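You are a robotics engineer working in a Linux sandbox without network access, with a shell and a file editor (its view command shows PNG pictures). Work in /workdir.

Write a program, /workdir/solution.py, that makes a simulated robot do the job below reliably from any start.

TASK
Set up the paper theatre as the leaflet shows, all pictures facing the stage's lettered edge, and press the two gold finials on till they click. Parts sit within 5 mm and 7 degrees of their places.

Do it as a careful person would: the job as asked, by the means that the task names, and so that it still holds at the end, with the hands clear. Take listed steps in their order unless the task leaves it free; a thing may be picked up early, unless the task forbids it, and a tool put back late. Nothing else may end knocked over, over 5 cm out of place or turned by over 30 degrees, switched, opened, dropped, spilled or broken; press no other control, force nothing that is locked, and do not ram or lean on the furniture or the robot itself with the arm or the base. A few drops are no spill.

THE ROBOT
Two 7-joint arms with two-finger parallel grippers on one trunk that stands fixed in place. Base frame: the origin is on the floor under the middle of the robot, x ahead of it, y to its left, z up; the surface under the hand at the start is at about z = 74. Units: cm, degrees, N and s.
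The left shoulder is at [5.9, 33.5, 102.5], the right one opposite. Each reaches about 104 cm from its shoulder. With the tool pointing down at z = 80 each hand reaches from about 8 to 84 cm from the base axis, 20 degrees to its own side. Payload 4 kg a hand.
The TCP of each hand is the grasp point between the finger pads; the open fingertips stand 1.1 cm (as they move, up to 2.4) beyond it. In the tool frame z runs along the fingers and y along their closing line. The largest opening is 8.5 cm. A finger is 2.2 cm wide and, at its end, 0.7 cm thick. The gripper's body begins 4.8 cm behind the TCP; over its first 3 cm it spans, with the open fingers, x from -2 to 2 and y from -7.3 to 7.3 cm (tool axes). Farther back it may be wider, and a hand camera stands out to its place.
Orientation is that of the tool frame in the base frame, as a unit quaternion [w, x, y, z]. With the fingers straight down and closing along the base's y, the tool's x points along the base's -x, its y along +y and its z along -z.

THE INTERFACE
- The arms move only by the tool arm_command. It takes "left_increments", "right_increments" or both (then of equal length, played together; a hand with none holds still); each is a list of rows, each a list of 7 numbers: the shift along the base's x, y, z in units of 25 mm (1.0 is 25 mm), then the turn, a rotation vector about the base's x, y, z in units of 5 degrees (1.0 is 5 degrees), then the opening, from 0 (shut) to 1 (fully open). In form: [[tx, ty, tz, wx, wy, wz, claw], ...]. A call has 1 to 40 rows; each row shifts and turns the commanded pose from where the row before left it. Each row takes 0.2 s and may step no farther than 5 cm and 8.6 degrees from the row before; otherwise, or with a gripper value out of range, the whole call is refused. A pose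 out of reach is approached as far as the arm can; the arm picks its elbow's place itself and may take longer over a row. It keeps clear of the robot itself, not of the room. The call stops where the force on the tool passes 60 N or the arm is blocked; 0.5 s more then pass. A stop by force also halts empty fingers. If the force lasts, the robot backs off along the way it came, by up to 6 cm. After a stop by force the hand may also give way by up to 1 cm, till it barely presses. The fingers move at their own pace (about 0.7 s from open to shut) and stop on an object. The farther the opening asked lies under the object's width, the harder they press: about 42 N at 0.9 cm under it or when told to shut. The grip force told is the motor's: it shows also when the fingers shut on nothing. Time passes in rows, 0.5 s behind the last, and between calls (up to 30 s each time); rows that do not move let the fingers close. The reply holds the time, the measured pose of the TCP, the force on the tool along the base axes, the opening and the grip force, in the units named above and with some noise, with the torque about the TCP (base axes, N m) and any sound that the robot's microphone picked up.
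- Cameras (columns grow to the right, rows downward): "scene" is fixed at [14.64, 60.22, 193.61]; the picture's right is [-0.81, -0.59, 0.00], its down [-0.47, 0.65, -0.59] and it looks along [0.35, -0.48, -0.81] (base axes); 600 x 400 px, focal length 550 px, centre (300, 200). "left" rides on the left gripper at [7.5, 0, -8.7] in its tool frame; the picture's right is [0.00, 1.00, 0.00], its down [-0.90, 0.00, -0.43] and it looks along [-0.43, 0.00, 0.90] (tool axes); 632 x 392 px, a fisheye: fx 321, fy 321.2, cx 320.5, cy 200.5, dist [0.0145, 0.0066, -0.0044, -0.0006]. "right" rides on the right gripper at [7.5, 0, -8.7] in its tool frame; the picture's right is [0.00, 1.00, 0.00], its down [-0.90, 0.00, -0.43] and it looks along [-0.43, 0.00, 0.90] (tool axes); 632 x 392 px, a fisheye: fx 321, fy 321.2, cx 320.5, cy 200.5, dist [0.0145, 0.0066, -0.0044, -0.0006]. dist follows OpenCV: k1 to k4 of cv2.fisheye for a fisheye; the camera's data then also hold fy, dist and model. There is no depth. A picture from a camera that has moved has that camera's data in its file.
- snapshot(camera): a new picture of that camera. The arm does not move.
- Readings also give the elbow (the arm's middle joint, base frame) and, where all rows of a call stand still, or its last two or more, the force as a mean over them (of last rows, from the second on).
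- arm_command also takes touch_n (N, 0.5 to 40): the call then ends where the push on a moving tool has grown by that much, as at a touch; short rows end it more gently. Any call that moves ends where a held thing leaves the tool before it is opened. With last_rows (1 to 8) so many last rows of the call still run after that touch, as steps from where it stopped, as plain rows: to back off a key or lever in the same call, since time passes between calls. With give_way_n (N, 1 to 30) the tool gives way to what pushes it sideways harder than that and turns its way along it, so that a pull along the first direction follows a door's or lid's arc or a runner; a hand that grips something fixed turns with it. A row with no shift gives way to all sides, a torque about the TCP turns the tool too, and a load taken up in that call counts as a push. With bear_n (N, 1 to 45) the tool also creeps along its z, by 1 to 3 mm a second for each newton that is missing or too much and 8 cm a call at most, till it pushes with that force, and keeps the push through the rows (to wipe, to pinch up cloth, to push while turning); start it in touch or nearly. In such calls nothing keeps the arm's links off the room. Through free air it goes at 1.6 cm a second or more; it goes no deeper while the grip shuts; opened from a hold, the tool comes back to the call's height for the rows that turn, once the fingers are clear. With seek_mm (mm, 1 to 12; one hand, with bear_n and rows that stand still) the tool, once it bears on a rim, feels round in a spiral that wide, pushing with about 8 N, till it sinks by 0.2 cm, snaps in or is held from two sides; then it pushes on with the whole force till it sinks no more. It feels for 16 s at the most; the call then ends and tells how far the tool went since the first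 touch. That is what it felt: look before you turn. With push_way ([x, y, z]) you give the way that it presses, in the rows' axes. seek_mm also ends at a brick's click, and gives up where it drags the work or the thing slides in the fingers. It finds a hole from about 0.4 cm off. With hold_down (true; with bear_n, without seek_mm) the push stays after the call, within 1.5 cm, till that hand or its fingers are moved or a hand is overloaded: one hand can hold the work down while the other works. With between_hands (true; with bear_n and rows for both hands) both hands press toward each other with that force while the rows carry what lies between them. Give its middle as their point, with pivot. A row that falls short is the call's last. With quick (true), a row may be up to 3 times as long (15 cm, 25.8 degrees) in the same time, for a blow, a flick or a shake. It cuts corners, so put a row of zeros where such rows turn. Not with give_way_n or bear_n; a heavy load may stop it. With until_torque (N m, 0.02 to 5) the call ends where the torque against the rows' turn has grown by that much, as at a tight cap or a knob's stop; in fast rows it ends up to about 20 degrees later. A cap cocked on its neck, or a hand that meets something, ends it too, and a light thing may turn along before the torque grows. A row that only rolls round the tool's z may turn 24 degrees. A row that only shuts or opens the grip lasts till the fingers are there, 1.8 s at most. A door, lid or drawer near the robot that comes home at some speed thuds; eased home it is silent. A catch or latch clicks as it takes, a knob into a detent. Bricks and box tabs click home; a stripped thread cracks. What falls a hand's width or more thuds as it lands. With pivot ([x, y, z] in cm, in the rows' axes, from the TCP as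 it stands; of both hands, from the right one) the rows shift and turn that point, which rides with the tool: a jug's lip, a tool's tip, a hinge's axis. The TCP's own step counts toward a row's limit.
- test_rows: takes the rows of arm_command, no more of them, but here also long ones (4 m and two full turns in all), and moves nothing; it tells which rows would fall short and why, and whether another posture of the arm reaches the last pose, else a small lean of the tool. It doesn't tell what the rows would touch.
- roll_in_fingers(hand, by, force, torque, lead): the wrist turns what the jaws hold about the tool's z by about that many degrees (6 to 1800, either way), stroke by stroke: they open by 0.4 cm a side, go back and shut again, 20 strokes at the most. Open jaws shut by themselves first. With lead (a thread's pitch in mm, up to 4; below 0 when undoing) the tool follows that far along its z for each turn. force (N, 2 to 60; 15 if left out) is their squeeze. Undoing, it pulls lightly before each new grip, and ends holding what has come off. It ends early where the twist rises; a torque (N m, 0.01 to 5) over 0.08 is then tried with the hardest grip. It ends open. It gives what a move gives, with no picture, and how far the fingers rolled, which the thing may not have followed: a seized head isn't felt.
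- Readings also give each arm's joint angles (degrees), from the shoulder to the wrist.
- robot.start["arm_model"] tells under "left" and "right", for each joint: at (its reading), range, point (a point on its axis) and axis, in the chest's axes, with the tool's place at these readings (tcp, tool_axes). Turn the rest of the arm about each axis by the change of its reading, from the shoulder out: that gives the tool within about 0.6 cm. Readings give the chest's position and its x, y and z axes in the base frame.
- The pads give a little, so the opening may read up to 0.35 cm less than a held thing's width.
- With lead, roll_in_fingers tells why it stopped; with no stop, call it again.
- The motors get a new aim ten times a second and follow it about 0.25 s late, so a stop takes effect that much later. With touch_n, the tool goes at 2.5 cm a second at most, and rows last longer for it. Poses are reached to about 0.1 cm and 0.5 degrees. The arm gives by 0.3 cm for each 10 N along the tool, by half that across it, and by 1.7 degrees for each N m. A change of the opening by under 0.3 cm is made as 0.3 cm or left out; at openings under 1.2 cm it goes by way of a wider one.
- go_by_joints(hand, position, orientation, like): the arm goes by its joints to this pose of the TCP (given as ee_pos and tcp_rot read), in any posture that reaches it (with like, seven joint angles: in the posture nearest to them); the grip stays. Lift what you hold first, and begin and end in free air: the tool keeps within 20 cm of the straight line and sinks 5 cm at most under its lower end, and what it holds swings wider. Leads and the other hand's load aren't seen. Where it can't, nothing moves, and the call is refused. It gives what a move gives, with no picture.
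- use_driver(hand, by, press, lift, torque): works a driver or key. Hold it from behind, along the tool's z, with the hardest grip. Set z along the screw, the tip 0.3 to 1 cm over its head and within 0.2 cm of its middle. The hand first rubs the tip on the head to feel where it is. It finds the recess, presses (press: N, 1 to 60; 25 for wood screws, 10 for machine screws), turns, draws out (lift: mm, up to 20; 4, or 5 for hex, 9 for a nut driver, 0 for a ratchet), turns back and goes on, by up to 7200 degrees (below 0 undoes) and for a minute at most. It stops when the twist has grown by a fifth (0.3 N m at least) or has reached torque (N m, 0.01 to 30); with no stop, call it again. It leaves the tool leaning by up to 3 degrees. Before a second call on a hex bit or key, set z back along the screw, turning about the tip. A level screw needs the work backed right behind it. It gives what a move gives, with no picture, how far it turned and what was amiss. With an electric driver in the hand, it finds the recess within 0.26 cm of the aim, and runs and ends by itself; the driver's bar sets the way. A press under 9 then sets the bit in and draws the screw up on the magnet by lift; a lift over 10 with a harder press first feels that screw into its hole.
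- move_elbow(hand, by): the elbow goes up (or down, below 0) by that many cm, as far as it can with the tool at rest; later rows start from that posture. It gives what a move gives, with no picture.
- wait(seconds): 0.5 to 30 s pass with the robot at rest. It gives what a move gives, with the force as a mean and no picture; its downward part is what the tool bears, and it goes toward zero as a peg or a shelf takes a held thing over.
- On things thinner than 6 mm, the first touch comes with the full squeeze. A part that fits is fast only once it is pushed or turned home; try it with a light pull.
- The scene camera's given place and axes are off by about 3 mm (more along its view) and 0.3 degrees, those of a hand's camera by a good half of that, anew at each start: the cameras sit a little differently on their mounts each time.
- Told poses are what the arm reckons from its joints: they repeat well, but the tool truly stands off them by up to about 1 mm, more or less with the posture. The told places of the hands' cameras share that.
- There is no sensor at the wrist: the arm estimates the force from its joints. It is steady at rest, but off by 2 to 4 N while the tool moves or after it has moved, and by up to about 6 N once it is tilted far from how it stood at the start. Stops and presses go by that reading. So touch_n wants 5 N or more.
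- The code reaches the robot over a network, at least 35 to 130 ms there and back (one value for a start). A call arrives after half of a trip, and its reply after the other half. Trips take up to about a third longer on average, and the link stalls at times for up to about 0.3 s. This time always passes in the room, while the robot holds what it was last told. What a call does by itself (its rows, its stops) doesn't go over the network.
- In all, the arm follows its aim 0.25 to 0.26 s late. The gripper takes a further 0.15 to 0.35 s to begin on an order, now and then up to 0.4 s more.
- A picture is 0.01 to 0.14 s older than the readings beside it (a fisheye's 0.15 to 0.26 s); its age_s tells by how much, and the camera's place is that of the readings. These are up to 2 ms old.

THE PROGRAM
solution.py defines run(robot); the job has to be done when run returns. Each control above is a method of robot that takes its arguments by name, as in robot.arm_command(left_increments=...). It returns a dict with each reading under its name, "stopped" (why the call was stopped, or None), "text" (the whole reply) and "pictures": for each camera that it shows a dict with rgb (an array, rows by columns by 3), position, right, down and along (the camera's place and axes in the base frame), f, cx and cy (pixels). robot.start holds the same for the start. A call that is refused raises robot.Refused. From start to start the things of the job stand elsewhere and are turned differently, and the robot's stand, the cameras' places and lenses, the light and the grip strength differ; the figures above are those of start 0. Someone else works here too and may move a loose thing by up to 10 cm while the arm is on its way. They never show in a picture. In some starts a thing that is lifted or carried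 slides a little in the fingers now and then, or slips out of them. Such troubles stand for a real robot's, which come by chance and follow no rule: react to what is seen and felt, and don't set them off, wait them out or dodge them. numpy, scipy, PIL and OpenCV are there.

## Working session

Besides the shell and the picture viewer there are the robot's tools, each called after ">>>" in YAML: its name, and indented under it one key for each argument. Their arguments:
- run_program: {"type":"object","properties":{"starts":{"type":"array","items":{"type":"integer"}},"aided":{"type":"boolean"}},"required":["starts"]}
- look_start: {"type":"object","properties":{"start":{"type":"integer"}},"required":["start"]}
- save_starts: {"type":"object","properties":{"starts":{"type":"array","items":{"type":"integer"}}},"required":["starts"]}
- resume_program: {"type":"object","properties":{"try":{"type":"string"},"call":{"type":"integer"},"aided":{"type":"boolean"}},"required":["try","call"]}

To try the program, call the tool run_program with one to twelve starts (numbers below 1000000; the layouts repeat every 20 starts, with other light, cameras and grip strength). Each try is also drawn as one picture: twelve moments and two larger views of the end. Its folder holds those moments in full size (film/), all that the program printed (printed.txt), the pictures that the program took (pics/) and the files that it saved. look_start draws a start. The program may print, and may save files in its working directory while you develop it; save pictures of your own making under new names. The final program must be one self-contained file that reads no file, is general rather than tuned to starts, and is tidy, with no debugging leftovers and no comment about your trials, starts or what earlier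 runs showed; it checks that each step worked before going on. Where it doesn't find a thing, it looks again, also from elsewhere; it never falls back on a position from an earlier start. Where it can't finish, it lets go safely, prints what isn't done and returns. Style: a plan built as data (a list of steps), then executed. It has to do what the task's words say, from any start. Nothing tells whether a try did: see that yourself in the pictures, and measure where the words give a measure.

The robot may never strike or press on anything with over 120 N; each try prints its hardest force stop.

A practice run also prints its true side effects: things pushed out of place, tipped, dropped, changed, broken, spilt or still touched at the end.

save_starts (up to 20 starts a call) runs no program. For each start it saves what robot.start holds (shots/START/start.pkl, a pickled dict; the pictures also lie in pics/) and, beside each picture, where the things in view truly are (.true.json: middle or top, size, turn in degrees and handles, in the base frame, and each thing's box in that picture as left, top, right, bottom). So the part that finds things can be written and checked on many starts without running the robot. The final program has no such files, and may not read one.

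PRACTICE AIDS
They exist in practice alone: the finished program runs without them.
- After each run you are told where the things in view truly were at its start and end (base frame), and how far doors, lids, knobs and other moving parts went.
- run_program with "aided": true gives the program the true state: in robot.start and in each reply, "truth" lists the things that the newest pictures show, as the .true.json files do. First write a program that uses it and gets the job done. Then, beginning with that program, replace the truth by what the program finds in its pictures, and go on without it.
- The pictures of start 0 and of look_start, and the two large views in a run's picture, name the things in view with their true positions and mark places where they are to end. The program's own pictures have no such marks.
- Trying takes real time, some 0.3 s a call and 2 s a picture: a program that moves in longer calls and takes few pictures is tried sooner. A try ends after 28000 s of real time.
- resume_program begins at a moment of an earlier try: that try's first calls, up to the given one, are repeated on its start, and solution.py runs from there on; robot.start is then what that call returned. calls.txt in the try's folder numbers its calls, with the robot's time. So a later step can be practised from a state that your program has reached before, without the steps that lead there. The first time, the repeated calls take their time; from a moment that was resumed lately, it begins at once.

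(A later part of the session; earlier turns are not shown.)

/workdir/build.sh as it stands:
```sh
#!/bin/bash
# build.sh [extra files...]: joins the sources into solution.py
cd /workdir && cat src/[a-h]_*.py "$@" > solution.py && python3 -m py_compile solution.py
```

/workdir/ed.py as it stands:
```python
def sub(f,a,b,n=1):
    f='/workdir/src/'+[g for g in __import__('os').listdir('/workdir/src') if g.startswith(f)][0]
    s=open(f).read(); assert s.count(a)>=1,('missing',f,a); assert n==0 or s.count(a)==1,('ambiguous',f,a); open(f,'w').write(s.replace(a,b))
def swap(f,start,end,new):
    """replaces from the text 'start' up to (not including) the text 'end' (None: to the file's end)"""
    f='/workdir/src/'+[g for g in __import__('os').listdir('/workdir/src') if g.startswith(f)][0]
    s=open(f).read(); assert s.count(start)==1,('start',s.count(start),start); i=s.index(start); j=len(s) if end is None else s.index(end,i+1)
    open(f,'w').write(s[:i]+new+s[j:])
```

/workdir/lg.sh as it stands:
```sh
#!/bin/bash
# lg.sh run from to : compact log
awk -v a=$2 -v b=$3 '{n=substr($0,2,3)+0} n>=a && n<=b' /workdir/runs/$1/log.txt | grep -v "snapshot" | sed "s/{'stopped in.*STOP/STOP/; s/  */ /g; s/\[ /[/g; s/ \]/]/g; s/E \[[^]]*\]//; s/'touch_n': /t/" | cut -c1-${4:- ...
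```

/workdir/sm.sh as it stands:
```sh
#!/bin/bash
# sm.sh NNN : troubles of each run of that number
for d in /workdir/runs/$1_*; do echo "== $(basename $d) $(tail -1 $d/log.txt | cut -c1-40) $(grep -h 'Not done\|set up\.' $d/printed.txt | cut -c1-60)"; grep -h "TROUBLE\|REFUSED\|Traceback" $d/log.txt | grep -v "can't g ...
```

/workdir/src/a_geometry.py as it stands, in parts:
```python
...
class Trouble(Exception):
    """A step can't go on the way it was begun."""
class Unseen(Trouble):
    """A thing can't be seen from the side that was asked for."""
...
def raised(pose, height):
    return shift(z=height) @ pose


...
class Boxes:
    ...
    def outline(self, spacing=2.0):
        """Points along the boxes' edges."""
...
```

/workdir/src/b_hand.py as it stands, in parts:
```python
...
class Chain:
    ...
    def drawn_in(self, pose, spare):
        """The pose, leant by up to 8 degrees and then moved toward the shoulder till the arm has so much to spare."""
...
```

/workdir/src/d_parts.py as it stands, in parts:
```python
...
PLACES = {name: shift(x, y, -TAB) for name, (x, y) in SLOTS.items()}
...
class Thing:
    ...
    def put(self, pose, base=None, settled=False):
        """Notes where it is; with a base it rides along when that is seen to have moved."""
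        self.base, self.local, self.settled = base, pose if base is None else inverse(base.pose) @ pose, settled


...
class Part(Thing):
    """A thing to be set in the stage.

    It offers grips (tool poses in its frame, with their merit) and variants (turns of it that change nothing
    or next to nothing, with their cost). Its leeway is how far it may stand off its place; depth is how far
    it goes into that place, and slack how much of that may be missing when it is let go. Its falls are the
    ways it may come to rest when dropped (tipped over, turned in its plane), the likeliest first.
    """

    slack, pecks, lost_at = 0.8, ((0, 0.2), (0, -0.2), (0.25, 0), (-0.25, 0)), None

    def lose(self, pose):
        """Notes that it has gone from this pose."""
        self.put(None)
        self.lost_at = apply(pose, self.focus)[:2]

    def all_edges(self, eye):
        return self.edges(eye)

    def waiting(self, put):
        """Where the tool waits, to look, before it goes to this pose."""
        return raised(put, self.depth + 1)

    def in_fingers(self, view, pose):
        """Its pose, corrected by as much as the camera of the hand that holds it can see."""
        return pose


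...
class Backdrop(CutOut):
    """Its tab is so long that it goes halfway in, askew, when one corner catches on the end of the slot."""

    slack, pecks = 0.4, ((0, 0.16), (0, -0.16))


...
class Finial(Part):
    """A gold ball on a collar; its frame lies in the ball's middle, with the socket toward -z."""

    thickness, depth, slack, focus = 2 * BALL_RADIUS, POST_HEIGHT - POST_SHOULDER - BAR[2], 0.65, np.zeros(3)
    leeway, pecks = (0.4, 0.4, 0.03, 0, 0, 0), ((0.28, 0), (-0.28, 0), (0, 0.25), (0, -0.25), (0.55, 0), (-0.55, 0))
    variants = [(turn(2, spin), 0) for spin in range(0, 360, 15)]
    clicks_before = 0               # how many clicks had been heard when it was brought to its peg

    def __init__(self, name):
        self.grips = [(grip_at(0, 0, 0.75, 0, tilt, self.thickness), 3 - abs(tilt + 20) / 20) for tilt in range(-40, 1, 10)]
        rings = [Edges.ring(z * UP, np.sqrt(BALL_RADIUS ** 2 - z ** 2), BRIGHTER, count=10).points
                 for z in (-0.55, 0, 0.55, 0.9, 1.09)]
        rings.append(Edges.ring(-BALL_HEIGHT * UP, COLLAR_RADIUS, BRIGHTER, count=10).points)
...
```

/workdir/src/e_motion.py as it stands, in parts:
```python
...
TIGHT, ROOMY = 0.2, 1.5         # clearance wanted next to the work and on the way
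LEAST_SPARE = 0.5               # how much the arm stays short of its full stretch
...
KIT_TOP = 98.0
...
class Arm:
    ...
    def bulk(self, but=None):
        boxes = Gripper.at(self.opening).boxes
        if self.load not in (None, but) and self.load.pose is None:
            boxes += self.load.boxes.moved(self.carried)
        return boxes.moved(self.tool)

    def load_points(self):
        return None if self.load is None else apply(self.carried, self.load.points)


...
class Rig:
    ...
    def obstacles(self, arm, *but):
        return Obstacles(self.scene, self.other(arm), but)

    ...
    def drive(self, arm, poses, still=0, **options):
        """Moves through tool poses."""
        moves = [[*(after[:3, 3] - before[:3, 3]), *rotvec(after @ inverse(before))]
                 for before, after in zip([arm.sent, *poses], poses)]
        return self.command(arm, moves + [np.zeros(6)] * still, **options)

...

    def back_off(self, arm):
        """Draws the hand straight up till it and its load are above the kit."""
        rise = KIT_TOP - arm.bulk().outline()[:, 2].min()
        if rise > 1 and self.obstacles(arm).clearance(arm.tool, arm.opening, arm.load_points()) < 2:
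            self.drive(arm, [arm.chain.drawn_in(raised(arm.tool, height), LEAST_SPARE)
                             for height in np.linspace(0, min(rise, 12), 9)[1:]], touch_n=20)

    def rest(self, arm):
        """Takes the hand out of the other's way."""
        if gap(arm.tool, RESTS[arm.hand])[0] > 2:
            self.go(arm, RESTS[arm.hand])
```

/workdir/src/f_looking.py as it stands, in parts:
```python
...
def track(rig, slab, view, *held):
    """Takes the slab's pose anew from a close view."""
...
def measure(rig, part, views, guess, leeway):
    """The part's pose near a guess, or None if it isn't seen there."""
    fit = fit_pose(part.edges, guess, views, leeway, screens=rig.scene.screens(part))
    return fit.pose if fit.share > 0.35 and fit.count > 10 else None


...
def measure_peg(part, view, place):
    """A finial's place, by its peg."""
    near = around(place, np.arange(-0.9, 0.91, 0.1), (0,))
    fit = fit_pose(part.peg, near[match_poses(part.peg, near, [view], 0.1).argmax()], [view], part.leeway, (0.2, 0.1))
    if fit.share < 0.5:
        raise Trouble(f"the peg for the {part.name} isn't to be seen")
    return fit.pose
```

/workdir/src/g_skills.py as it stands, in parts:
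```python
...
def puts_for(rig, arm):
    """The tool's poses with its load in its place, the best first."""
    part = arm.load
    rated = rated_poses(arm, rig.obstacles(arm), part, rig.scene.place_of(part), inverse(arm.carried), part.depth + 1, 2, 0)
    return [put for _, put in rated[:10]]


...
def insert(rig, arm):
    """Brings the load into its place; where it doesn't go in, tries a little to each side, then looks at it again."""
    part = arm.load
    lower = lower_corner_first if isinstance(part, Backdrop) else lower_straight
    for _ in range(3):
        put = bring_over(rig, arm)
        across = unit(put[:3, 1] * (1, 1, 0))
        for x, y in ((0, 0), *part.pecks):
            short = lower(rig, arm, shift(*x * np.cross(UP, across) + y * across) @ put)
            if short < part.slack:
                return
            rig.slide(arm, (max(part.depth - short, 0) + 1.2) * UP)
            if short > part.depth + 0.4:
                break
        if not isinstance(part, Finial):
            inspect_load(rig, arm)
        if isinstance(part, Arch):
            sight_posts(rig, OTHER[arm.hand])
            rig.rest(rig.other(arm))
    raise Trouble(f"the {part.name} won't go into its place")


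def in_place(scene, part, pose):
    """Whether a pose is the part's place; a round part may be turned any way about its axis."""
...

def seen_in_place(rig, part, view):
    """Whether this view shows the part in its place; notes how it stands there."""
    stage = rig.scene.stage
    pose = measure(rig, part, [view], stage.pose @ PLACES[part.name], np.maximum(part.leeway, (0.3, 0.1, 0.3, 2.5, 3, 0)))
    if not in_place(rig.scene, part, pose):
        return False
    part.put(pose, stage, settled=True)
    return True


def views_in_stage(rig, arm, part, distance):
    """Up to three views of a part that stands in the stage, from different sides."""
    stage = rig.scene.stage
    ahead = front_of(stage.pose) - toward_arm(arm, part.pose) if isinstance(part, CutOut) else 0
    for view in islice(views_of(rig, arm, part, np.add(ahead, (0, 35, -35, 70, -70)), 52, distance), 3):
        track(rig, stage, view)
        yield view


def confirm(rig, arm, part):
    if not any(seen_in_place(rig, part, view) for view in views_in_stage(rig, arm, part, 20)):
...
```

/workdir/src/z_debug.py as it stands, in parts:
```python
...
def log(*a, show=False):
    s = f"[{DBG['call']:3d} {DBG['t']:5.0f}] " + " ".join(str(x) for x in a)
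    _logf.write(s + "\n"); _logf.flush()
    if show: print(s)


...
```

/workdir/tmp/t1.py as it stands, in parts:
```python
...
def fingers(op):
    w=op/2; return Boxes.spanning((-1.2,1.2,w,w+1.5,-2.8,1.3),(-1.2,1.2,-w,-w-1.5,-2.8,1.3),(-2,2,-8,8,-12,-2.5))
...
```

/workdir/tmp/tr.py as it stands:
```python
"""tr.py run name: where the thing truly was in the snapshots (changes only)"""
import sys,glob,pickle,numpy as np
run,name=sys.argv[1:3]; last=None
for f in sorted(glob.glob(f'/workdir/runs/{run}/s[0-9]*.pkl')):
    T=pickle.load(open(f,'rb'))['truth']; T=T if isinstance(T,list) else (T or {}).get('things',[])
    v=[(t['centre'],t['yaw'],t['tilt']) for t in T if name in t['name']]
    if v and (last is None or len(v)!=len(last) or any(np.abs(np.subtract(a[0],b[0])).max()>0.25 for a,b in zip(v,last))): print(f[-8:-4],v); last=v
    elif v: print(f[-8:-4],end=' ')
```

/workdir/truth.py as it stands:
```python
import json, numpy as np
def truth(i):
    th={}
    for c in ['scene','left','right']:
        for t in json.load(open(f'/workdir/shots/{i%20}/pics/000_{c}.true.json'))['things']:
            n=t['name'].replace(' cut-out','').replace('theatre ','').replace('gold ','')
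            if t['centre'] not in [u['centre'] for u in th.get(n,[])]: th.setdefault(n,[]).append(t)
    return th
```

```bash
cd /workdir; cat > tmp/e.py <<'EOF'
from ed import *
swap('e', '    def back_off(', '    def rest(', '''    def back_off(self, arm):
        """Draws the hand straight up, away from the work and from whatever may stand unseen between its fingers."""
        rise = min(KIT_TOP - arm.bulk().outline()[:, 2].min(), 12)
        room = partial(self.obstacles(arm).clearance, opening=arm.opening, load=arm.load_points())
        poses = [arm.chain.drawn_in(raised(arm.tool, height), LEAST_SPARE) for height in np.linspace(0, rise, 9)[1:]]
        if rise > 1 and (room(arm.tool) < ROOMY or min(map(room, poses)) > TIGHT):
            self.drive(arm, poses, touch_n=20)

''')
sub('g', '''    stage = rig.scene.stage
    ahead = front_of''', '''    stage, view = rig.scene.stage, None
    ahead = front_of''')
sub('g', '''        track(rig, stage, view)
        yield view
''', '''        track(rig, stage, view)
        yield view
    if view is None:
        raise Unseen(f"the {arm.hand} hand can't get a view of the {part.name}")
''')
EOF
PYTHONPATH=$PYTHONPATH:/workdir python3 tmp/e.py; ./build.sh src/z_debug.py; ./sm.sh 027 | grep -v "^==.*set up" | head -50; grep -h "measure_peg" runs/027*/log.txt | cut -c1-100 | sed 's/  */ /g' | awk '{print $1,$2,$7,$8,$9,$10,$11,$12,$13,$14,$15}' | sort -k4 | head -12
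```

```text
[159   318] REFUSED go_by_joints {'hand': 'left', 'position': [67.69174478618768, 1.610137504342328, 104.51], 
[159   318] TROUBLE a move was refused: it found no way there; nothing moved
[302   538] TROUBLE the first finial has moved
== 027_start135 [420  1090] END cpu 374 Not done: set the second post; see how the posts lean; set t
[ 90   179] TROUBLE the fir tree isn't seen in its place
[163   406] TROUBLE the stage isn't where it was seen
[361   793] REFUSED go_by_joints {'hand': 'right', 'position': [57.848270433964515, 3.9730604814570185, 118.0]
[361   793] TROUBLE a move was refused: it found no way there; nothing moved
[372   847] TROUBLE the stage and the two boards aren't all to be seen
[382   898] TROUBLE the stage and the two boards aren't all to be seen
[392   949] TROUBLE the stage and the two boards aren't all to be seen
[402   999] TROUBLE the stage and the two boards aren't all to be seen
[412  1049] TROUBLE the stage and the two boards aren't all to be seen
[188   335] TROUBLE the toadstool slipped out of the fingers
[421   804] TROUBLE the second finial isn't where it was seen
[515   978] TROUBLE the pink flower isn't seen in its place
[375   706] TROUBLE the peg for the first finial isn't to be seen
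[376   748] TROUBLE the first finial isn't where it was seen
[432   917] TROUBLE the peg for the second finial isn't to be seen
[181   343] TROUBLE the sunflower slipped out of the fingers
== 027_start145 [607  1284] END cpu 71 Not done: press the first finial on; press the second finial
[212   450] TROUBLE the backdrop won't go into its place
[307   672] TROUBLE the backdrop won't go into its place
[599  1248] REFUSED go_by_joints {'hand': 'right', 'position': [33.48736289615504, -28.01516629836734, 94.5067
[599  1248] TROUBLE a move was refused: it found no way there; nothing moved
[599  1248] TROUBLE the right hand has no free way
[599  1248] TROUBLE the right hand has no free way
[599  1248] TROUBLE the right hand has no free way
[599  1248] TROUBLE the right hand has no free way
[599  1248] TROUBLE the right hand has no free way
[432 917] share 0.47 n 17 moved [ 0.06 0. -0.
[375 706] share 0.47 n 17 moved [-0.03 -0.08 -0. ]
[464 977] share 0.61 n 22 moved [-0.02 0.03 -0. ]
[393 777] share 0.69 n 25 moved [-0.11 -0.01 -0. ]
[391 690] share 0.72 n 26 moved [ 0.01 0.09 -0.
[399 743] share 0.72 n 26 moved [ 0.05 0.03 -0.
[439 863] share 0.81 n 29 moved [ 0.01 -0.03 -0.
[355 659] share 0.83 n 30 moved [ 0.13 0.06 -0.
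[386 735] share 0.86 n 31 moved [0.1 0.05 0. ]
[444 946] share 0.89 n 32 moved [ 0.04 -0.03 -0.
[422 846] share 0.92 n 33 moved [ 0.01 -0.05 -0.
[376 751] share 0.92 n 33 moved [ 0.02 0.07 -0.
```

```bash
cd /workdir; grep -h "measure_peg" runs/02[67]*/log.txt | awk '{for(i=1;i<=NF;i++) if($i=="share") printf "%s ", $(i+1)}'; echo; ls runs/027_start138/o037[3-7]* runs/027_start142/o043[0-3]* runs/027_start140/o037[0-6]* runs/027_start136/o04[12]*; python3 - <<'EOF'
import cv2,glob,numpy as np,sys
sys.path.insert(0,'/workdir')
ims=[]
for f in ['027_start138/o0375_first_finial.jpg','027_start142/o0432_second_finial.jpg']:
    im=cv2.imread('/workdir/runs/'+f); ims.append(im[200:620,400:900])
cv2.imwrite('/workdir/tmp/a.png',np.hstack(ims))
EOF
```

```text
0.83 0.83 0.94 0.92 0.86 0.86 0.83 0.92 0.78 0.72 0.61 0.89 1.00 0.97 0.94 0.81 0.92 0.92 0.83 0.72 0.86 0.97 0.97 0.97 0.47 0.69 0.81 0.92 0.72 0.92 1.00 0.92 0.47 0.89 1.00 0.92 0.61 1.00 
runs/027_start136/o0418_slab.jpg
runs/027_start136/o0421_second_finial.jpg
runs/027_start136/o0421_slab.jpg
runs/027_start138/o0375_first_finial.jpg
runs/027_start138/o0375_slab.jpg
runs/027_start140/o0371_slab.jpg
runs/027_start140/o0376_first_finial.jpg
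runs/027_start140/o0376_slab.jpg
runs/027_start142/o0432_second_finial.jpg
runs/027_start142/o0432_slab.jpg
```

View /workdir/tmp/a.png

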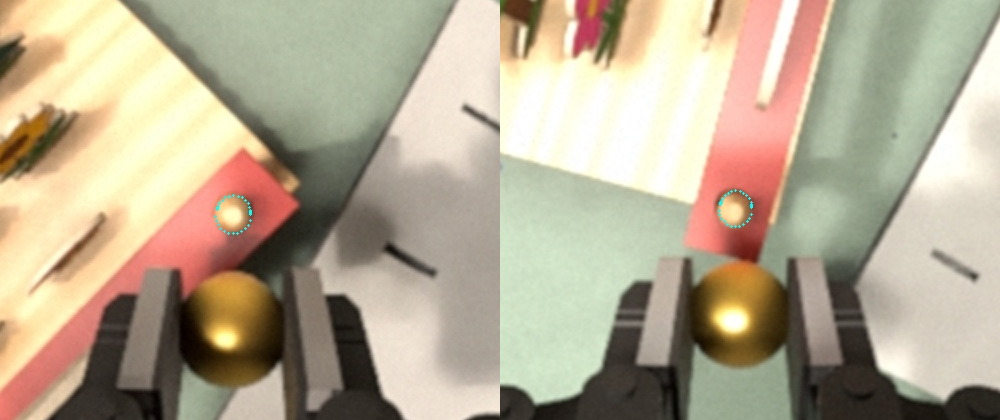

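```bash
cd /workdir; ./lg.sh 027_start136 415 421 200 | grep -v "gold_balls" | tail -7; ./lg.sh 027_start140 368 376 200 | grep -v "gold_balls" | tail -7; grep -h STEP runs/027_start143/log.txt | awk '{printf "%s%s ", $1, $4}'; echo; grep -h "STEP" runs/027_start137/log.txt | tail -4;  ./lg.sh 027_start137 495 520 150 | grep -v "gold_balls\|measure_fallen" | grep "pink\|TROUBLE" | head
```

```text
[421 804] fit measure_finial slab share 0.34 n 19 moved [0.01 -0.09 0.] [0. 0. 0.] at [31.97 -22.63 75.09] 0.0 
[421 804] fit measure_finial second finial share 0.37 n 33 moved [-0.01 0. 0.01] [1.91 3.89 -0.] at [31.97 -22.64 75.1] 97.4 [(421, [32.9, -14.2, 75.3], -19.0, 0), (421, [53.6, -15.1, 93.9], 76.0, 0)]
[421 804] fit measure_finial second finial share 0.30 n 30 moved [-0.01 0. 0.01] [-5.17 -5.95 0.] at [31.97 -22.64 75.1] 85.4 [(421, [32.9, -14.2, 75.3], -19.0, 0), (421, [53.6, -15.1, 93.9], 76.0, 0)
[421 804] fit measure_finial second finial share 0.31 n 27 moved [-0.01 0. 0.01] [-0.46 -6.03 -0.] at [31.97 -22.64 75.1] -84.9 [(421, [32.9, -14.2, 75.3], -19.0, 0), (421, [53.6, -15.1, 93.9], 76.0, 
[421 804] fit measure_finial second finial share 0.25 n 21 moved [-0.01 0. 0.01] [-2.1 -2.22 0.] at [31.98 -22.64 75.1] -64.9 [(421, [32.9, -14.2, 75.3], -19.0, 0), (421, [53.6, -15.1, 93.9], 76.0, 0)
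[421 804] fit measure_finial second finial share 0.48 n 32 moved [-0.01 0.17 -0.] [0. 0. 0.] at [31.95 -22.37 75.5] 0.0 [(421, [32.9, -14.2, 75.3], -19.0, 0), (421, [53.6, -15.1, 93.9], 76.0, 0)]
[421 804] TROUBLE the second finial isn't where it was seen
[376 748] fit measure_finial slab share 0.05 n 1 moved [0. 0. 0.] [0. 0. 0.] at [79.69 -32.67 75.09] 0.0 
[376 748] fit measure_finial first finial share 0.12 n 4 moved [0. 0. -0.] [1.88 0.15 -0.] at [79.69 -32.67 75.09] -32.5 [(376, [78.0, -31.6, 76.6], -38.0, 95)]
[376 748] fit measure_finial first finial share 0.17 n 5 moved [0. 0. 0.] [1.43 -3.38 0.] at [79.69 -32.67 75.09] 20.1 [(376, [78.0, -31.6, 76.6], -38.0, 95)]
[376 748] fit measure_finial first finial share 0.23 n 7 moved [-0.01 -0. 0.] [-1.51 7.07 0.] at [79.68 -32.67 75.09] 32.6 [(376, [78.0, -31.6, 76.6], -38.0, 95)]
[376 748] fit measure_finial first finial share 0.25 n 7 moved [0.01 -0.01 0.] [-5.76 -5.37 0.] at [79.7 -32.66 75.09] -12.8 [(376, [78.0, -31.6, 76.6], -38.0, 95)]
[376 748] fit measure_finial first finial share 0.04 n 1 moved [0. 0. 0.] [0. 0. 0.] at [79.69 -32.67 75.5] 0.0 [(376, [78.0, -31.6, 76.6], -38.0, 95)]
[376 748] TROUBLE the first finial isn't where it was seen
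[STEP [STEP [STEP [STEP [STEP [STEP [1256 [1477 [1658 [1839 [21410 [23411 [31512 [40213 [42414 [43615 [45916 [50617 [58318 [59319 
[449   846] STEP 17 press_finial right second finial cpu 52
[499   958] STEP 18 check_theatre cpu 59
[524   991] STEP 18 check_theatre cpu 64
[538  1019] STEP 19 clear_hands cpu 65
[503 966] fit measure pink flower share 0.00 n 0 moved [0. 0. 0.] [0. 0. 0.] at [57.16 2.9 75.8] -6.7 [(503, [57.0, 2.3, 80.3], -6.0, 2)]
[506 969] fit measure pink flower share 0.23 n 34 moved [-0.02 -0.04 -0.11] [0.21 0.39 -0.02] at [57.09 2.89 75.69] -6.7 [(506, [57.0, 2.3, 80.3], -6.
[509 972] fit measure pink flower share 0.17 n 28 moved [0.25 -0.04 -0.08] [-1.2 0.95 0.01] at [57.45 2.91 75.72] -6.9 [(509, [57.0, 2.3, 80.3], -6.0,
[512 975] fit measure pink flower share 0.20 n 33 moved [-0.16 -0.04 -0.06] [-0.56 -0.66 0.01] at [56.95 2.98 75.74] -6.8 [(512, [57.0, 2.3, 80.3], -6
[515 978] fit measure pink flower share 0.24 n 40 moved [0.23 -0.04 -0.04] [-0.67 1.25 0.02] at [57.44 2.88 75.76] -6.9 [(515, [57.0, 2.3, 80.3], -6.0
[515 978] TROUBLE the pink flower isn't seen in its place
```

```bash
cd /workdir; ./lg.sh 027_start137 499 538 170 | grep "track\|pink\|STEP" | cut -c1-150; grep -h "pink flower share" runs/027_start137/log.txt | head -4 | cut -c1-200; python3 tmp/tr.py 027_start137 stage | sed 's/^\([0-9]*\) [0-9 ]*/\1 /' | tail -3; cp runs/027_start137/o0515_pink_flower.jpg tmp/a.jpg; python3 -c "
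import cv2
a=cv2.imread('/workdir/runs/027_start137/o0515_pink_flower.jpg'); b=cv2.imread('/workdir/runs/027_start137/o0506_pink_flower.jpg')
cv2.imwrite('/workdir/tmp/a.png',cv2.resize(cv2.hconcat([a,b]),None,fx=0.6,fy=0.6,interpolation=cv2.INTER_AREA))"
```

```text
[499 958] STEP 18 check_theatre cpu 59
[503 966] fit track slab share 0.46 n 293 moved [0.01 0.2 0.] [0. 0. -0.33] at [63.92 2.16 77.] -6.7 
[503 966] fit measure pink flower share 0.00 n 0 moved [0. 0. 0.] [0. 0. 0.] at [57.16 2.9 75.8] -6.7 [(503, [57.0, 2.3, 80.3], -6.0, 2)]
[506 969] fit track slab share 0.36 n 424 moved [-0.05 0.03 0.] [0. 0. -0.04] at [63.87 2.19 77.] -6.7 
[506 969] fit measure pink flower share 0.23 n 34 moved [-0.02 -0.04 -0.11] [0.21 0.39 -0.02] at [57.09 2.89 75.69] -6.7 [(506, [57.0, 2.3, 80.3], -6.
[509 972] fit track slab share 0.54 n 612 moved [0.09 0.03 0.] [0. 0. -0.24] at [63.96 2.21 77.] -6.9 
[509 972] fit measure pink flower share 0.17 n 28 moved [0.25 -0.04 -0.08] [-1.2 0.95 0.01] at [57.45 2.91 75.72] -6.9 [(509, [57.0, 2.3, 80.3], -6.0,
[512 975] fit track slab share 0.60 n 690 moved [-0.1 0.02 0.] [0. 0. 0.1] at [63.87 2.24 77.] -6.8 
[512 975] fit measure pink flower share 0.20 n 33 moved [-0.16 -0.04 -0.06] [-0.56 -0.66 0.01] at [56.95 2.98 75.74] -6.8 [(512, [57.0, 2.3, 80.3], -6
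[515 978] fit track slab share 0.56 n 639 moved [0.11 -0.04 0.] [0. 0. -0.04] at [63.98 2.18 77.] -6.9 
[515 978] fit measure pink flower share 0.24 n 40 moved [0.23 -0.04 -0.04] [-0.67 1.25 0.02] at [57.44 2.88 75.76] -6.9 [(515, [57.0, 2.3, 80.3], -6.0
[515 978] TROUBLE the pink flower isn't seen in its place
[524 991] STEP 18 check_theatre cpu 64
[528 1001] fit track slab share 0.79 n 394 moved [0.06 0.26 0.] [0. 0. -0.73] at [63.94 2.15 77.] -6.7 
[528 1001] fit measure pink flower share 0.00 n 0 moved [0. 0. 0.] [0. 0. 0.] at [57.18 2.89 75.8] -6.7 [(528, [57.0, 2.3, 80.3], -6.0, 2)]
[531 1008] fit track slab share 0.53 n 594 moved [-0.09 0.02 0.] [0. 0. 0.05] at [63.86 2.18 77.] -6.6 
[531 1008] fit measure pink flower share 0.24 n 39 moved [-0.12 -0.03 -0.06] [1.07 0.07 -0.01] at [56.98 2.9 75.74] -6.6 [(531, [57.0, 2.3, 80.3], -6.
[534 1011] fit track slab share 0.55 n 620 moved [0.17 -0.02 0.] [0. 0. 0.29] at [64.02 2.14 77.] -6.3 
[534 1011] fit measure pink flower share 0.37 n 60 moved [0.08 -0.08 -0.24] [4.15 -0.46 0.01] at [57.33 2.75 75.56] -6.3 [(534, [57.0, 2.3, 80.3], -6.
[538 1019] fit track slab share 0.41 n 354 moved [-0.15 -0.24 0.] [0. 0. 0.31] at [63.85 1.92 77.] -6.0 
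[538 1019] STEP 19 clear_hands cpu 65
[215   413] fit measure pink flower share 0.83 n 136 moved [ 0.01 -0.    0.01] [-0.17 -0.05 -0.  ] at [ 60.82 -24.37  74.41] -79.3 [(215, [60.8, -24.4, 78.9], -79.0, 0)]
[231   437] fit measure pink flower share 0.75 n 123 moved [ 0.01 -0.03  0.17] [ 2.02  0.11 -0.01] at [57.06  2.5  75.97] -5.8 [(231, [57.0, 2.3, 80.3], -6.0, 2)]
[503   966] fit measure pink flower share 0.00 n 0 moved [0. 0. 0.] [0. 0. 0.] at [57.16  2.9  75.8 ] -6.7 [(503, [57.0, 2.3, 80.3], -6.0, 2)]
[506   969] fit measure pink flower share 0.23 n 34 moved [-0.02 -0.04 -0.11] [ 0.21  0.39 -0.02] at [57.09  2.89 75.69] -6.7 [(506, [57.0, 2.3, 80.3], -6.0, 2)]
0004 [([63.8, 1.8, 75.5], -6.0, 0)]
0006 
```

View /workdir/tmp/a.png

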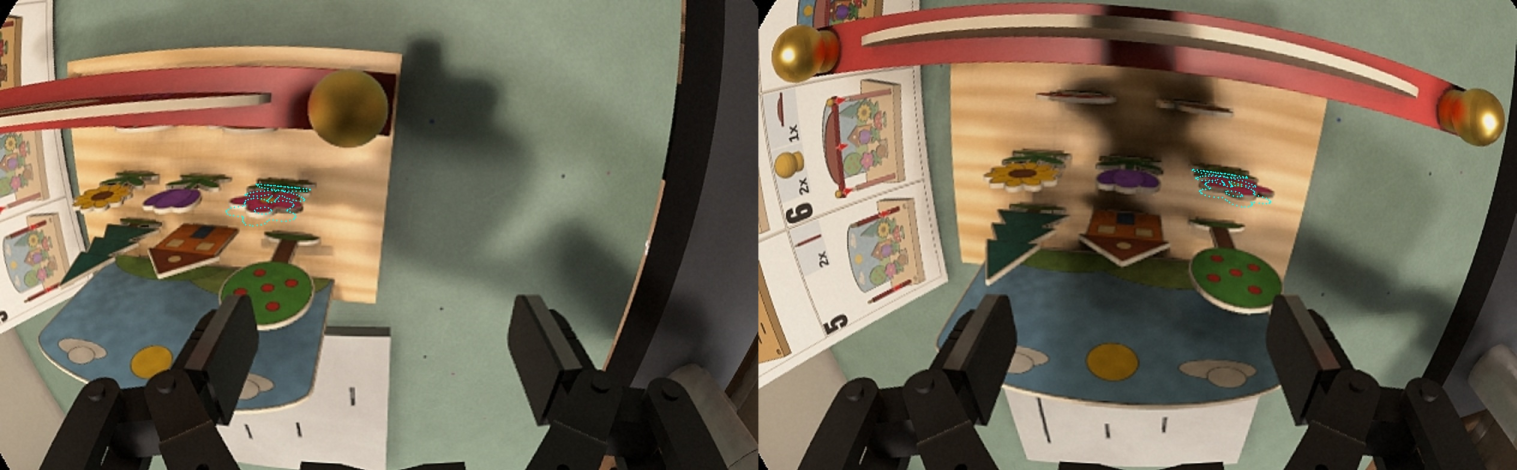

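```bash
cd /workdir; cat > tmp/e.py <<'EOF'
from ed import *
swap('g', 'def seen_in_place(', 'def views_in_stage(', '''def seen_in_place(rig, part, view):
    """Whether this view shows the part in its place; notes how it stands there."""
    stage = rig.scene.stage
    for guess in (stage.pose @ PLACES[part.name], part.pose):
        pose = measure(rig, part, [view], guess, np.maximum(part.leeway, (0.3, 0.1, 0.3, 2.5, 3, 0)))
        if in_place(rig.scene, part, pose):
            part.put(pose, stage, settled=True)
            return True
    return False


''')
sub('f', '''    if fit.share < 0.5:
        raise Trouble(f"the peg''', '''    if fit.share < 0.35:
        raise Trouble(f"the peg''')
EOF
PYTHONPATH=$PYTHONPATH:/workdir python3 tmp/e.py; ./build.sh src/z_debug.py; ./lg.sh 027_start143 234 402 200 | grep "fit\|t8\|STEP" | grep -v "gold_balls\|measure_fallen" | cut -c1-175 | sed 's/F \[.*//' | head -60
```

```text
[234 433] fit track slab share 0.84 n 543 moved [-0.03 -0. 0.] [0. 0. -0.42] at [56.12 -0.8 77.] -152.5 
[234 433] fit measure toadstool share 0.96 n 122 moved [-0.02 -0.04 0.08] [0.35 0.01 -0.01] at [50.25 1.43 75.88] -152.5 [(234, [50.1, 1.4, 78.6], -153.0, 0)]
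[234 433] STEP 11 set_part right snail cpu 30
[238 441] fit track slab share 0.88 n 249 moved [-0.03 -0.01 0.] [0. 0. -0.06] at [65.47 -32.59 75.6] -90.4 
[238 441] fit measure snail share 0.86 n 82 moved [0.08 -0.02 0.] [-0.96 -0.01 0.01] at [57.51 -24.11 74.4] -90.4 [(238, [57.3, -24.0, 77.1], -90.0, 0)]
[241 445] fit check_unmoved slab share 0.83 n 99 moved [-0.03 -0.04 0.] [0. 0. 0.] at [65.43 -32.55 75.6] -90.4 
[249 464] fit track slab share 0.63 n 300 moved [0.12 0.09 0.] [0. 0. -0.58] at [56.06 -0.94 77.] -153.1 
[251 468] arm_ r 7 {t8} [57.69 5.14 82.24 -153.07 -10.02 0.04] 
[255 474] arm_ r 7 {t8} [57.76 4.89 82.24 -153.07 -10.02 0.04] 
[259 480] arm_ r 7 {t8} [57.57 5.32 81.97 -153.08 -9.66 0.07] 
[264 487] arm_ r 7 {t8} [57.91 5.32 82.23 -153.08 -10.13 0.07] 
[268 493] arm_ r 7 {t8} [57.53 5.01 82.23 -153.16 -9.74 -0.27] 
[275 505] fit measure snail share 0.93 n 70 moved [-0.02 -0.02 -0.02] [0. -2.25 -0.] at [36.31 -9.92 95.76] 179.8 [(275, [36.2, -10.0, 98.5], 180.0, 0)]
[279 512] fit track slab share 0.64 n 306 moved [0.02 -0.02 0.] [0. 0. -0.07] at [56.04 -0.93 77.] -153.1 
[281 515] arm_ r 7 {t8} [57.67 5.14 82.22 -153.41 -10.25 0.06] 
[285 521] arm_ r 7 {t8} [57.76 4.94 82.22 -152.9 -10.24 -0.37] 
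[290 528] arm_ r 7 {t8} [57.58 5.33 81.96 -152.99 -9.82 0.35] 
[294 534] arm_ r 7 {t8} [57.91 5.31 82.21 -153.41 -10.36 0.09] 
[298 540] arm_ r 7 {t8} [57.48 4.98 82.22 -152.91 -10.33 -0.23] 
[304 550] fit measure snail share 0.92 n 67 moved [-0.06 -0.02 0.01] [-0. -1.75 -0.] at [36.29 -10.04 95.74] -179.8 [(304, [36.2, -10.1, 98.5], 180.0, 0)]
[308 557] fit track slab share 0.65 n 312 moved [-0. -0.03 0.] [0. 0. -0.01] at [56.03 -0.9 77.] -153.1 
[311 562] arm_ r 7 {t8} [57.56 5.21 81.04 -153.27 -9.85 -0.26] 
[315 567] fit track slab share 0.83 n 602 moved [0.03 0.09 0.] [0. 0. 0.36] at [56.04 -1. 77.] -152.8 
[315 567] fit measure snail share 0.93 n 88 moved [-0.06 -0.1 0.16] [-0.29 -0.36 -0.02] at [57.66 5.17 75.96] -152.8 [(315, [57.6, 5.2, 78.5], -153.0, 0)]
[315 567] STEP 12 set_part right first post cpu 36
[321 577] fit track slab share 0.88 n 186 moved [-0.02 0.08 0.] [0. 0. 0.11] at [65.55 -32.57 75.6] -90.3 
[321 577] fit measure first post share 0.93 n 82 moved [-0.04 0.05 -0.] [0.29 0.13 -0.] at [69.09 -33.06 74.4] -90.3 [(321, [75.9, -33.1, 83.9], -90.0, 0), (321, [68.9, -33.0,
[324 582] fit check_unmoved slab share 0.90 n 391 moved [0.01 0.03 0.] [0. 0. 0.] at [65.57 -32.58 75.6] -90.3 
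[332 598] fit track slab share 0.70 n 795 moved [-0.08 -0. 0.] [0. 0. 0.12] at [56.11 -0.96 77.] -152.7 
[334 601] arm_ r 11 {t8} [41.42 0.43 92.62 -72.75 -0.25 -0.04] 
[338 607] arm_ r 11 {t8} [41.61 0.38 92.62 -72.75 -0.25 -0.04] 
[343 613] arm_ r 11 {t8} [41.32 0.27 92.61 -72.75 -0.6 -0.16] 
[347 619] arm_ r 11 {t8} [41.31 0.57 92.6 -72.75 -0.32 0.05] 
[352 626] arm_ r 11 {t8} [41.46 0.21 92.61 -72.18 -0.23 0.12] 
[359 640] fit measure first post share 0.92 n 55 moved [-0.1 0.01 0.] [-0. -0.1 0.] at [35.49 -10.05 85.6] 180.0 [(359, [75.9, -33.1, 83.9], -90.0, 0), (359, [35.8, -10.0, 94.
[363 646] fit track slab share 0.54 n 237 moved [-0.02 0.11 0.] [0. 0. -0.39] at [56.17 -1.05 77.] -153.0 
[365 649] arm_ r 11 {t8} [41.51 0.29 92.61 -173.01 -2.52 0.15] 
[370 656] arm_ r 11 {t8} [41.64 0.04 92.59 -173. -2.42 -0.2] 
[375 663] arm_ r 11 {t8} [41.52 0.51 92.53 -173. -2.42 -0.2] 
[379 669] arm_ r 11 {t8} [41.75 0.31 92.54 -173.01 -2.62 0.28] 
[384 676] arm_ r 11 {t8} [41.37 0.21 92.54 -173. -2.31 -0.2] 
[390 685] fit measure first post share 0.82 n 51 moved [-0.21 0.01 0.] [0. 1.42 0.] at [34.44 -10.14 85.38] -179.8 [(390, [75.9, -33.1, 83.9], -90.0, 0), (390, [35.5, -10.1, 9
[394 691] fit track slab share 0.53 n 256 moved [-0.01 -0.02 0.] [0. 0. 0.1] at [56.17 -1.03 77.] -152.9 
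[396 696] arm_ r 11 {t8} [41.11 0.33 90.49 -173.2 -9.2 -0.14] 
[402 706] fit track slab share 0.97 n 112 moved [-0. -0.15 0.] [0. 0. -0.03] at [56.1 -0.89 77.] -153.0 
[402 706] fit measure first post share 0.96 n 81 moved [-0.13 -0. -0.16] [0.24 -0.04 -0.] at [41.52 0.48 74.64] -153.0 [(402, [75.9, -33.1, 83.9], -90.0, 0), (402, [41.3, 0.4,
[402 706] STEP 13 set_part right second post cpu 42
```

```bash
cd /workdir; cat > tmp/t20.py <<'EOF'
import glob,re,sys,collections
C=collections.defaultdict(list)
for run in sorted(sum([glob.glob(f'/workdir/runs/{p}_*') for p in sys.argv[1:]],[])):
    cur=None; n=collections.Counter()
    for l in open(run+'/log.txt'):
        m=re.search(r'STEP \d+ (set_part|press_finial) \w+ (.*) cpu',l)
        if m: cur=m[2]
        elif 'STEP' in l: cur=None
        if cur and ("'touch_n': 8" in l or cur=='backdrop' and "'touch_n': 6" in l) and (' 5 {' not in l or 'finial' not in cur): n[cur]+=1
    for k,v in n.items(): C[k].append((v,run[-3:]))
for k,v in C.items(): print(f'{k:14s}',len(v),' '.join(f'{a}@{b}' for a,b in v if a>1))
EOF
python3 tmp/t20.py 024 026 027
```

```text
cottage        30 2@126 2@130 3@135 5@137 5@140 3@144
fir tree       30 2@121 2@122 2@126 4@121 5@126 2@130 3@135 3@137 2@138 3@139 3@144 2@145
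apple tree     30 2@122 2@124 2@125 2@129 4@126 3@132 2@134 6@143
backdrop       30 2@120 2@121 2@124 2@126 6@121 6@126 3@130 5@142 36@145
tulip          29 3@126 3@135 3@137 3@144 5@145
sunflower      29 2@120 4@130 2@121 3@142
pink flower    28 6@123 3@129 3@132 3@134 3@136 3@143
toadstool      27 2@129 5@137 5@138 5@139 4@144 5@145
snail          27 3@122 2@124 2@129 3@127 3@134 3@131 3@136 11@143 5@144
first post     27 6@137 11@143
second post    27 6@135 2@137
arch           26 
first finial   23 
second finial  23 
```

```bash
cd /workdir; cat > tmp/e.py <<'EOF'
from ed import *
sub('d', '''    slack, pecks, lost_at = 0.8, ((0, 0.2), (0, -0.2), (0.25, 0), (-0.25, 0)), None
''', '''    slack, lost_at = 0.8, None
    pecks = ((0, 0.17), (0.27, 0), (0.22, 0.14), (0.22, -0.14), (0, 0.3), (0, 0.09))
''')
sub('d', '''    ways it may come to rest when dropped (tipped over, turned in its plane), the likeliest first.
''', '''    ways it may come to rest when dropped (tipped over, turned in its plane), the likeliest first. Its pecks
    are the offsets (along the fingers' faces, across them) that are tried both ways when it doesn't go in.
''')
sub('d', "slack, pecks = 0.4, ((0, 0.16), (0, -0.16))", "slack, pecks = 0.4, ((0, 0.16), (0, 0.08), (0, 0.28))")
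sub('d', "((0.28, 0), (-0.28, 0), (0, 0.25), (0, -0.25), (0.55, 0), (-0.55, 0))", "((0.28, 0), (0, 0.25), (0.55, 0), (0.2, 0.2), (0.2, -0.2))")
sub('g', '''    part = arm.load
    lower = ''', '''    part = arm.load
    pecks = cycle(way * np.array(peck) for peck in part.pecks for way in (1, -1))
    lower = ''')
sub('g', "for x, y in ((0, 0), *part.pecks):", "for x, y in ((0, 0), *islice(pecks, 4)):")
EOF
PYTHONPATH=$PYTHONPATH:/workdir python3 tmp/e.py; head -21 src/a_geometry.py; cat both.sh
```

```text
"""Sets up the paper theatre: cut-outs into their slots, then posts, arch and finials.

Lengths are in cm and angles in degrees, in the robot's base frame unless a name says otherwise.
A pose is a 4 x 4 matrix. Every part has its own frame with z up and its picture facing -y.
"""
from collections import namedtuple
from contextlib import suppress
from functools import cache, partial
from heapq import heappop, heappush
from itertools import groupby, islice, pairwise, product, starmap

import cv2
import numpy as np
from scipy.optimize import least_squares
from scipy.spatial.transform import Rotation

HANDS = ("left", "right")
OTHER = {"left": "right", "right": "left"}
UP = np.array([0.0, 0.0, 1.0])


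#!/bin/bash
# both.sh v|q : fake planning on all 20 layouts, two processes
cd /workdir; export OMP_NUM_THREADS=1
python3 fake.py $1 0 1 2 3 4 5 6 7 8 9 > tmp/o1.txt 2>&1 &
python3 fake.py $1 10 11 12 13 14 15 16 17 18 19 > tmp/o2.txt 2>&1; wait; cat tmp/o1.txt tmp/o2.txt
```

```bash
cd /workdir; sed -i 's/from itertools import groupby/from itertools import cycle, groupby/' src/a_geometry.py; ./build.sh src/z_debug.py
OMP_NUM_THREADS=1 timeout 500 python3 fake.py q 5 2>&1 | tail -5
```

```text
                                                                                                                                                       ~~~~^^^^^^^^^
  File "/workdir/src/g_skills.py", line 449, in set_down
    let_go(rig, arm)
    ~~~~~~^^^^^^^^^^
TypeError: let_go() missing 1 required positional argument: 'base'
```

```bash
cd /workdir; grep -n "let_go" fake.py tmp/*.py src/*.py | head -20
```

```text
fake.py:66:_let=let_go
fake.py:67:def let_go(rig,arm,base):
src/g_skills.py:190:def let_go(rig, arm, base=None):
src/g_skills.py:348:        let_go(rig, arm, scene.stage)
src/g_skills.py:449:    let_go(rig, arm)
src/g_skills.py:486:        let_go(rig, arm, rig.scene.stage)
src/h_plan.py:28:            let_go(rig, arm)
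```

```bash
cd /workdir; sed -n 60,100p fake.py; sed -i 's/^def let_go(rig,arm,base):/def let_go(rig,arm,base=None):/' fake.py; OMP_NUM_THREADS=1 timeout 500 python3 fake.py q 5 2>&1 | tail -5
```

```text
    G['measure_finial']=lambda rig,part,views,m: part.pose if part.pose is not None else rig.arms['right'].tool@rig.arms['right'].carried
    G['log']=lambda *a:None
    G['fit_mount']=lambda e,pose,v,m:(m,Fit(pose,100,100))
_shut=pick_up
def pick_up(rig,arm,part,hold):
    rig.robot.thick=part.thickness; _shut(rig,arm,part,hold); rig.robot.info=f"take {aim_of(hold.take)} grip z{hold.grip[2,3]:.1f} spare {arm.chain.spare(hold.take):.1f} room {rig.obstacles(arm).clearance(hold.take,part.thickness+PLAY):.2f}"
_let=let_go
def let_go(rig,arm,base):
    rig.robot.info+=f" | put {aim_of(arm.tool)} spare {arm.chain.spare(arm.tool):.1f} room {rig.obstacles(arm).clearance(arm.tool,arm.load.thickness+PLAY):.2f} J {np.degrees(arm.joints).round()}"; rig.robot.thick=.3; _let(rig,arm,base)
_lay=set_down
def set_down(rig,arm):
    rig.robot.lays=getattr(rig.robot,'lays',0)+1; p=arm.load; a=aim_of(arm.tool); t0=np.degrees(np.arccos(np.clip((arm.tool@arm.carried)[2,2],-1,1))); _lay(rig,arm)
    t1=np.degrees(np.arccos(np.clip(p.pose[2,2],-1,1))); VERB and print("   lay",a,t0.round(),"->",aim_of(arm.tool),t1.round(),'J',np.degrees(arm.joints).round())
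    b=np.degrees(np.arctan2(p.pose[1,2],p.pose[0,2]))
    p.put(shift(*p.pose[:2,3],75.5) if t1<25 else shift(*p.pose[:2,3],75.09)@turn(2,b+np.random.uniform(-15,15))@turn(1,95))
measure_peg=lambda part,view,place:place
Finial.in_fingers=Post.in_fingers=lambda s,v,p:p
import os
VERB=sys.argv[1:2]==['v']
SEED=int(os.environ.get('SEED',0)); FIRST=int(os.environ.get('FIRST',0))
def trial(i,verbose):
    install(i); R=Fake(i); rig=Rig(R); t0=time.time(); bad=[]
    for k,(_,action,*a) in enumerate(PLAN):
        if 2<k<FIRST:
            if len(a)>1: p=rig.scene.parts[a[1]]; p.put(rig.scene.place_of(p),rig.scene.stage)
            continue
        t=time.time(); R.info=''
        try: action(rig,*a)
        except Trouble as e:
            bad.append(f'{a}: {e}'); print('   TROUBLE',a,e,R.info)
            if len(a)>1:
                rig.arms[a[0]].load=None; p=rig.scene.parts[a[1]]; p.put(rig.scene.place_of(p),rig.scene.stage); R.thick=.3
        if verbose: print(f'{R.t:5.0f} cpu {time.time()-t:4.1f}',action.__name__[:4],*a,R.info)
    print(f'start {i}: robot {R.t:.0f} s, cpu {time.time()-t0:.0f} s, snaps {R.snaps} elbows {getattr(R,"elb",0)} lays {getattr(R,"lays",0)}',bad,flush=True)
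if __name__=='__main__':
    for i in sys.argv[2:]: trial(int(i),sys.argv[1]=='v')
start 5: robot 735 s, cpu 52 s, snaps 78 elbows 50 lays 2 []
```

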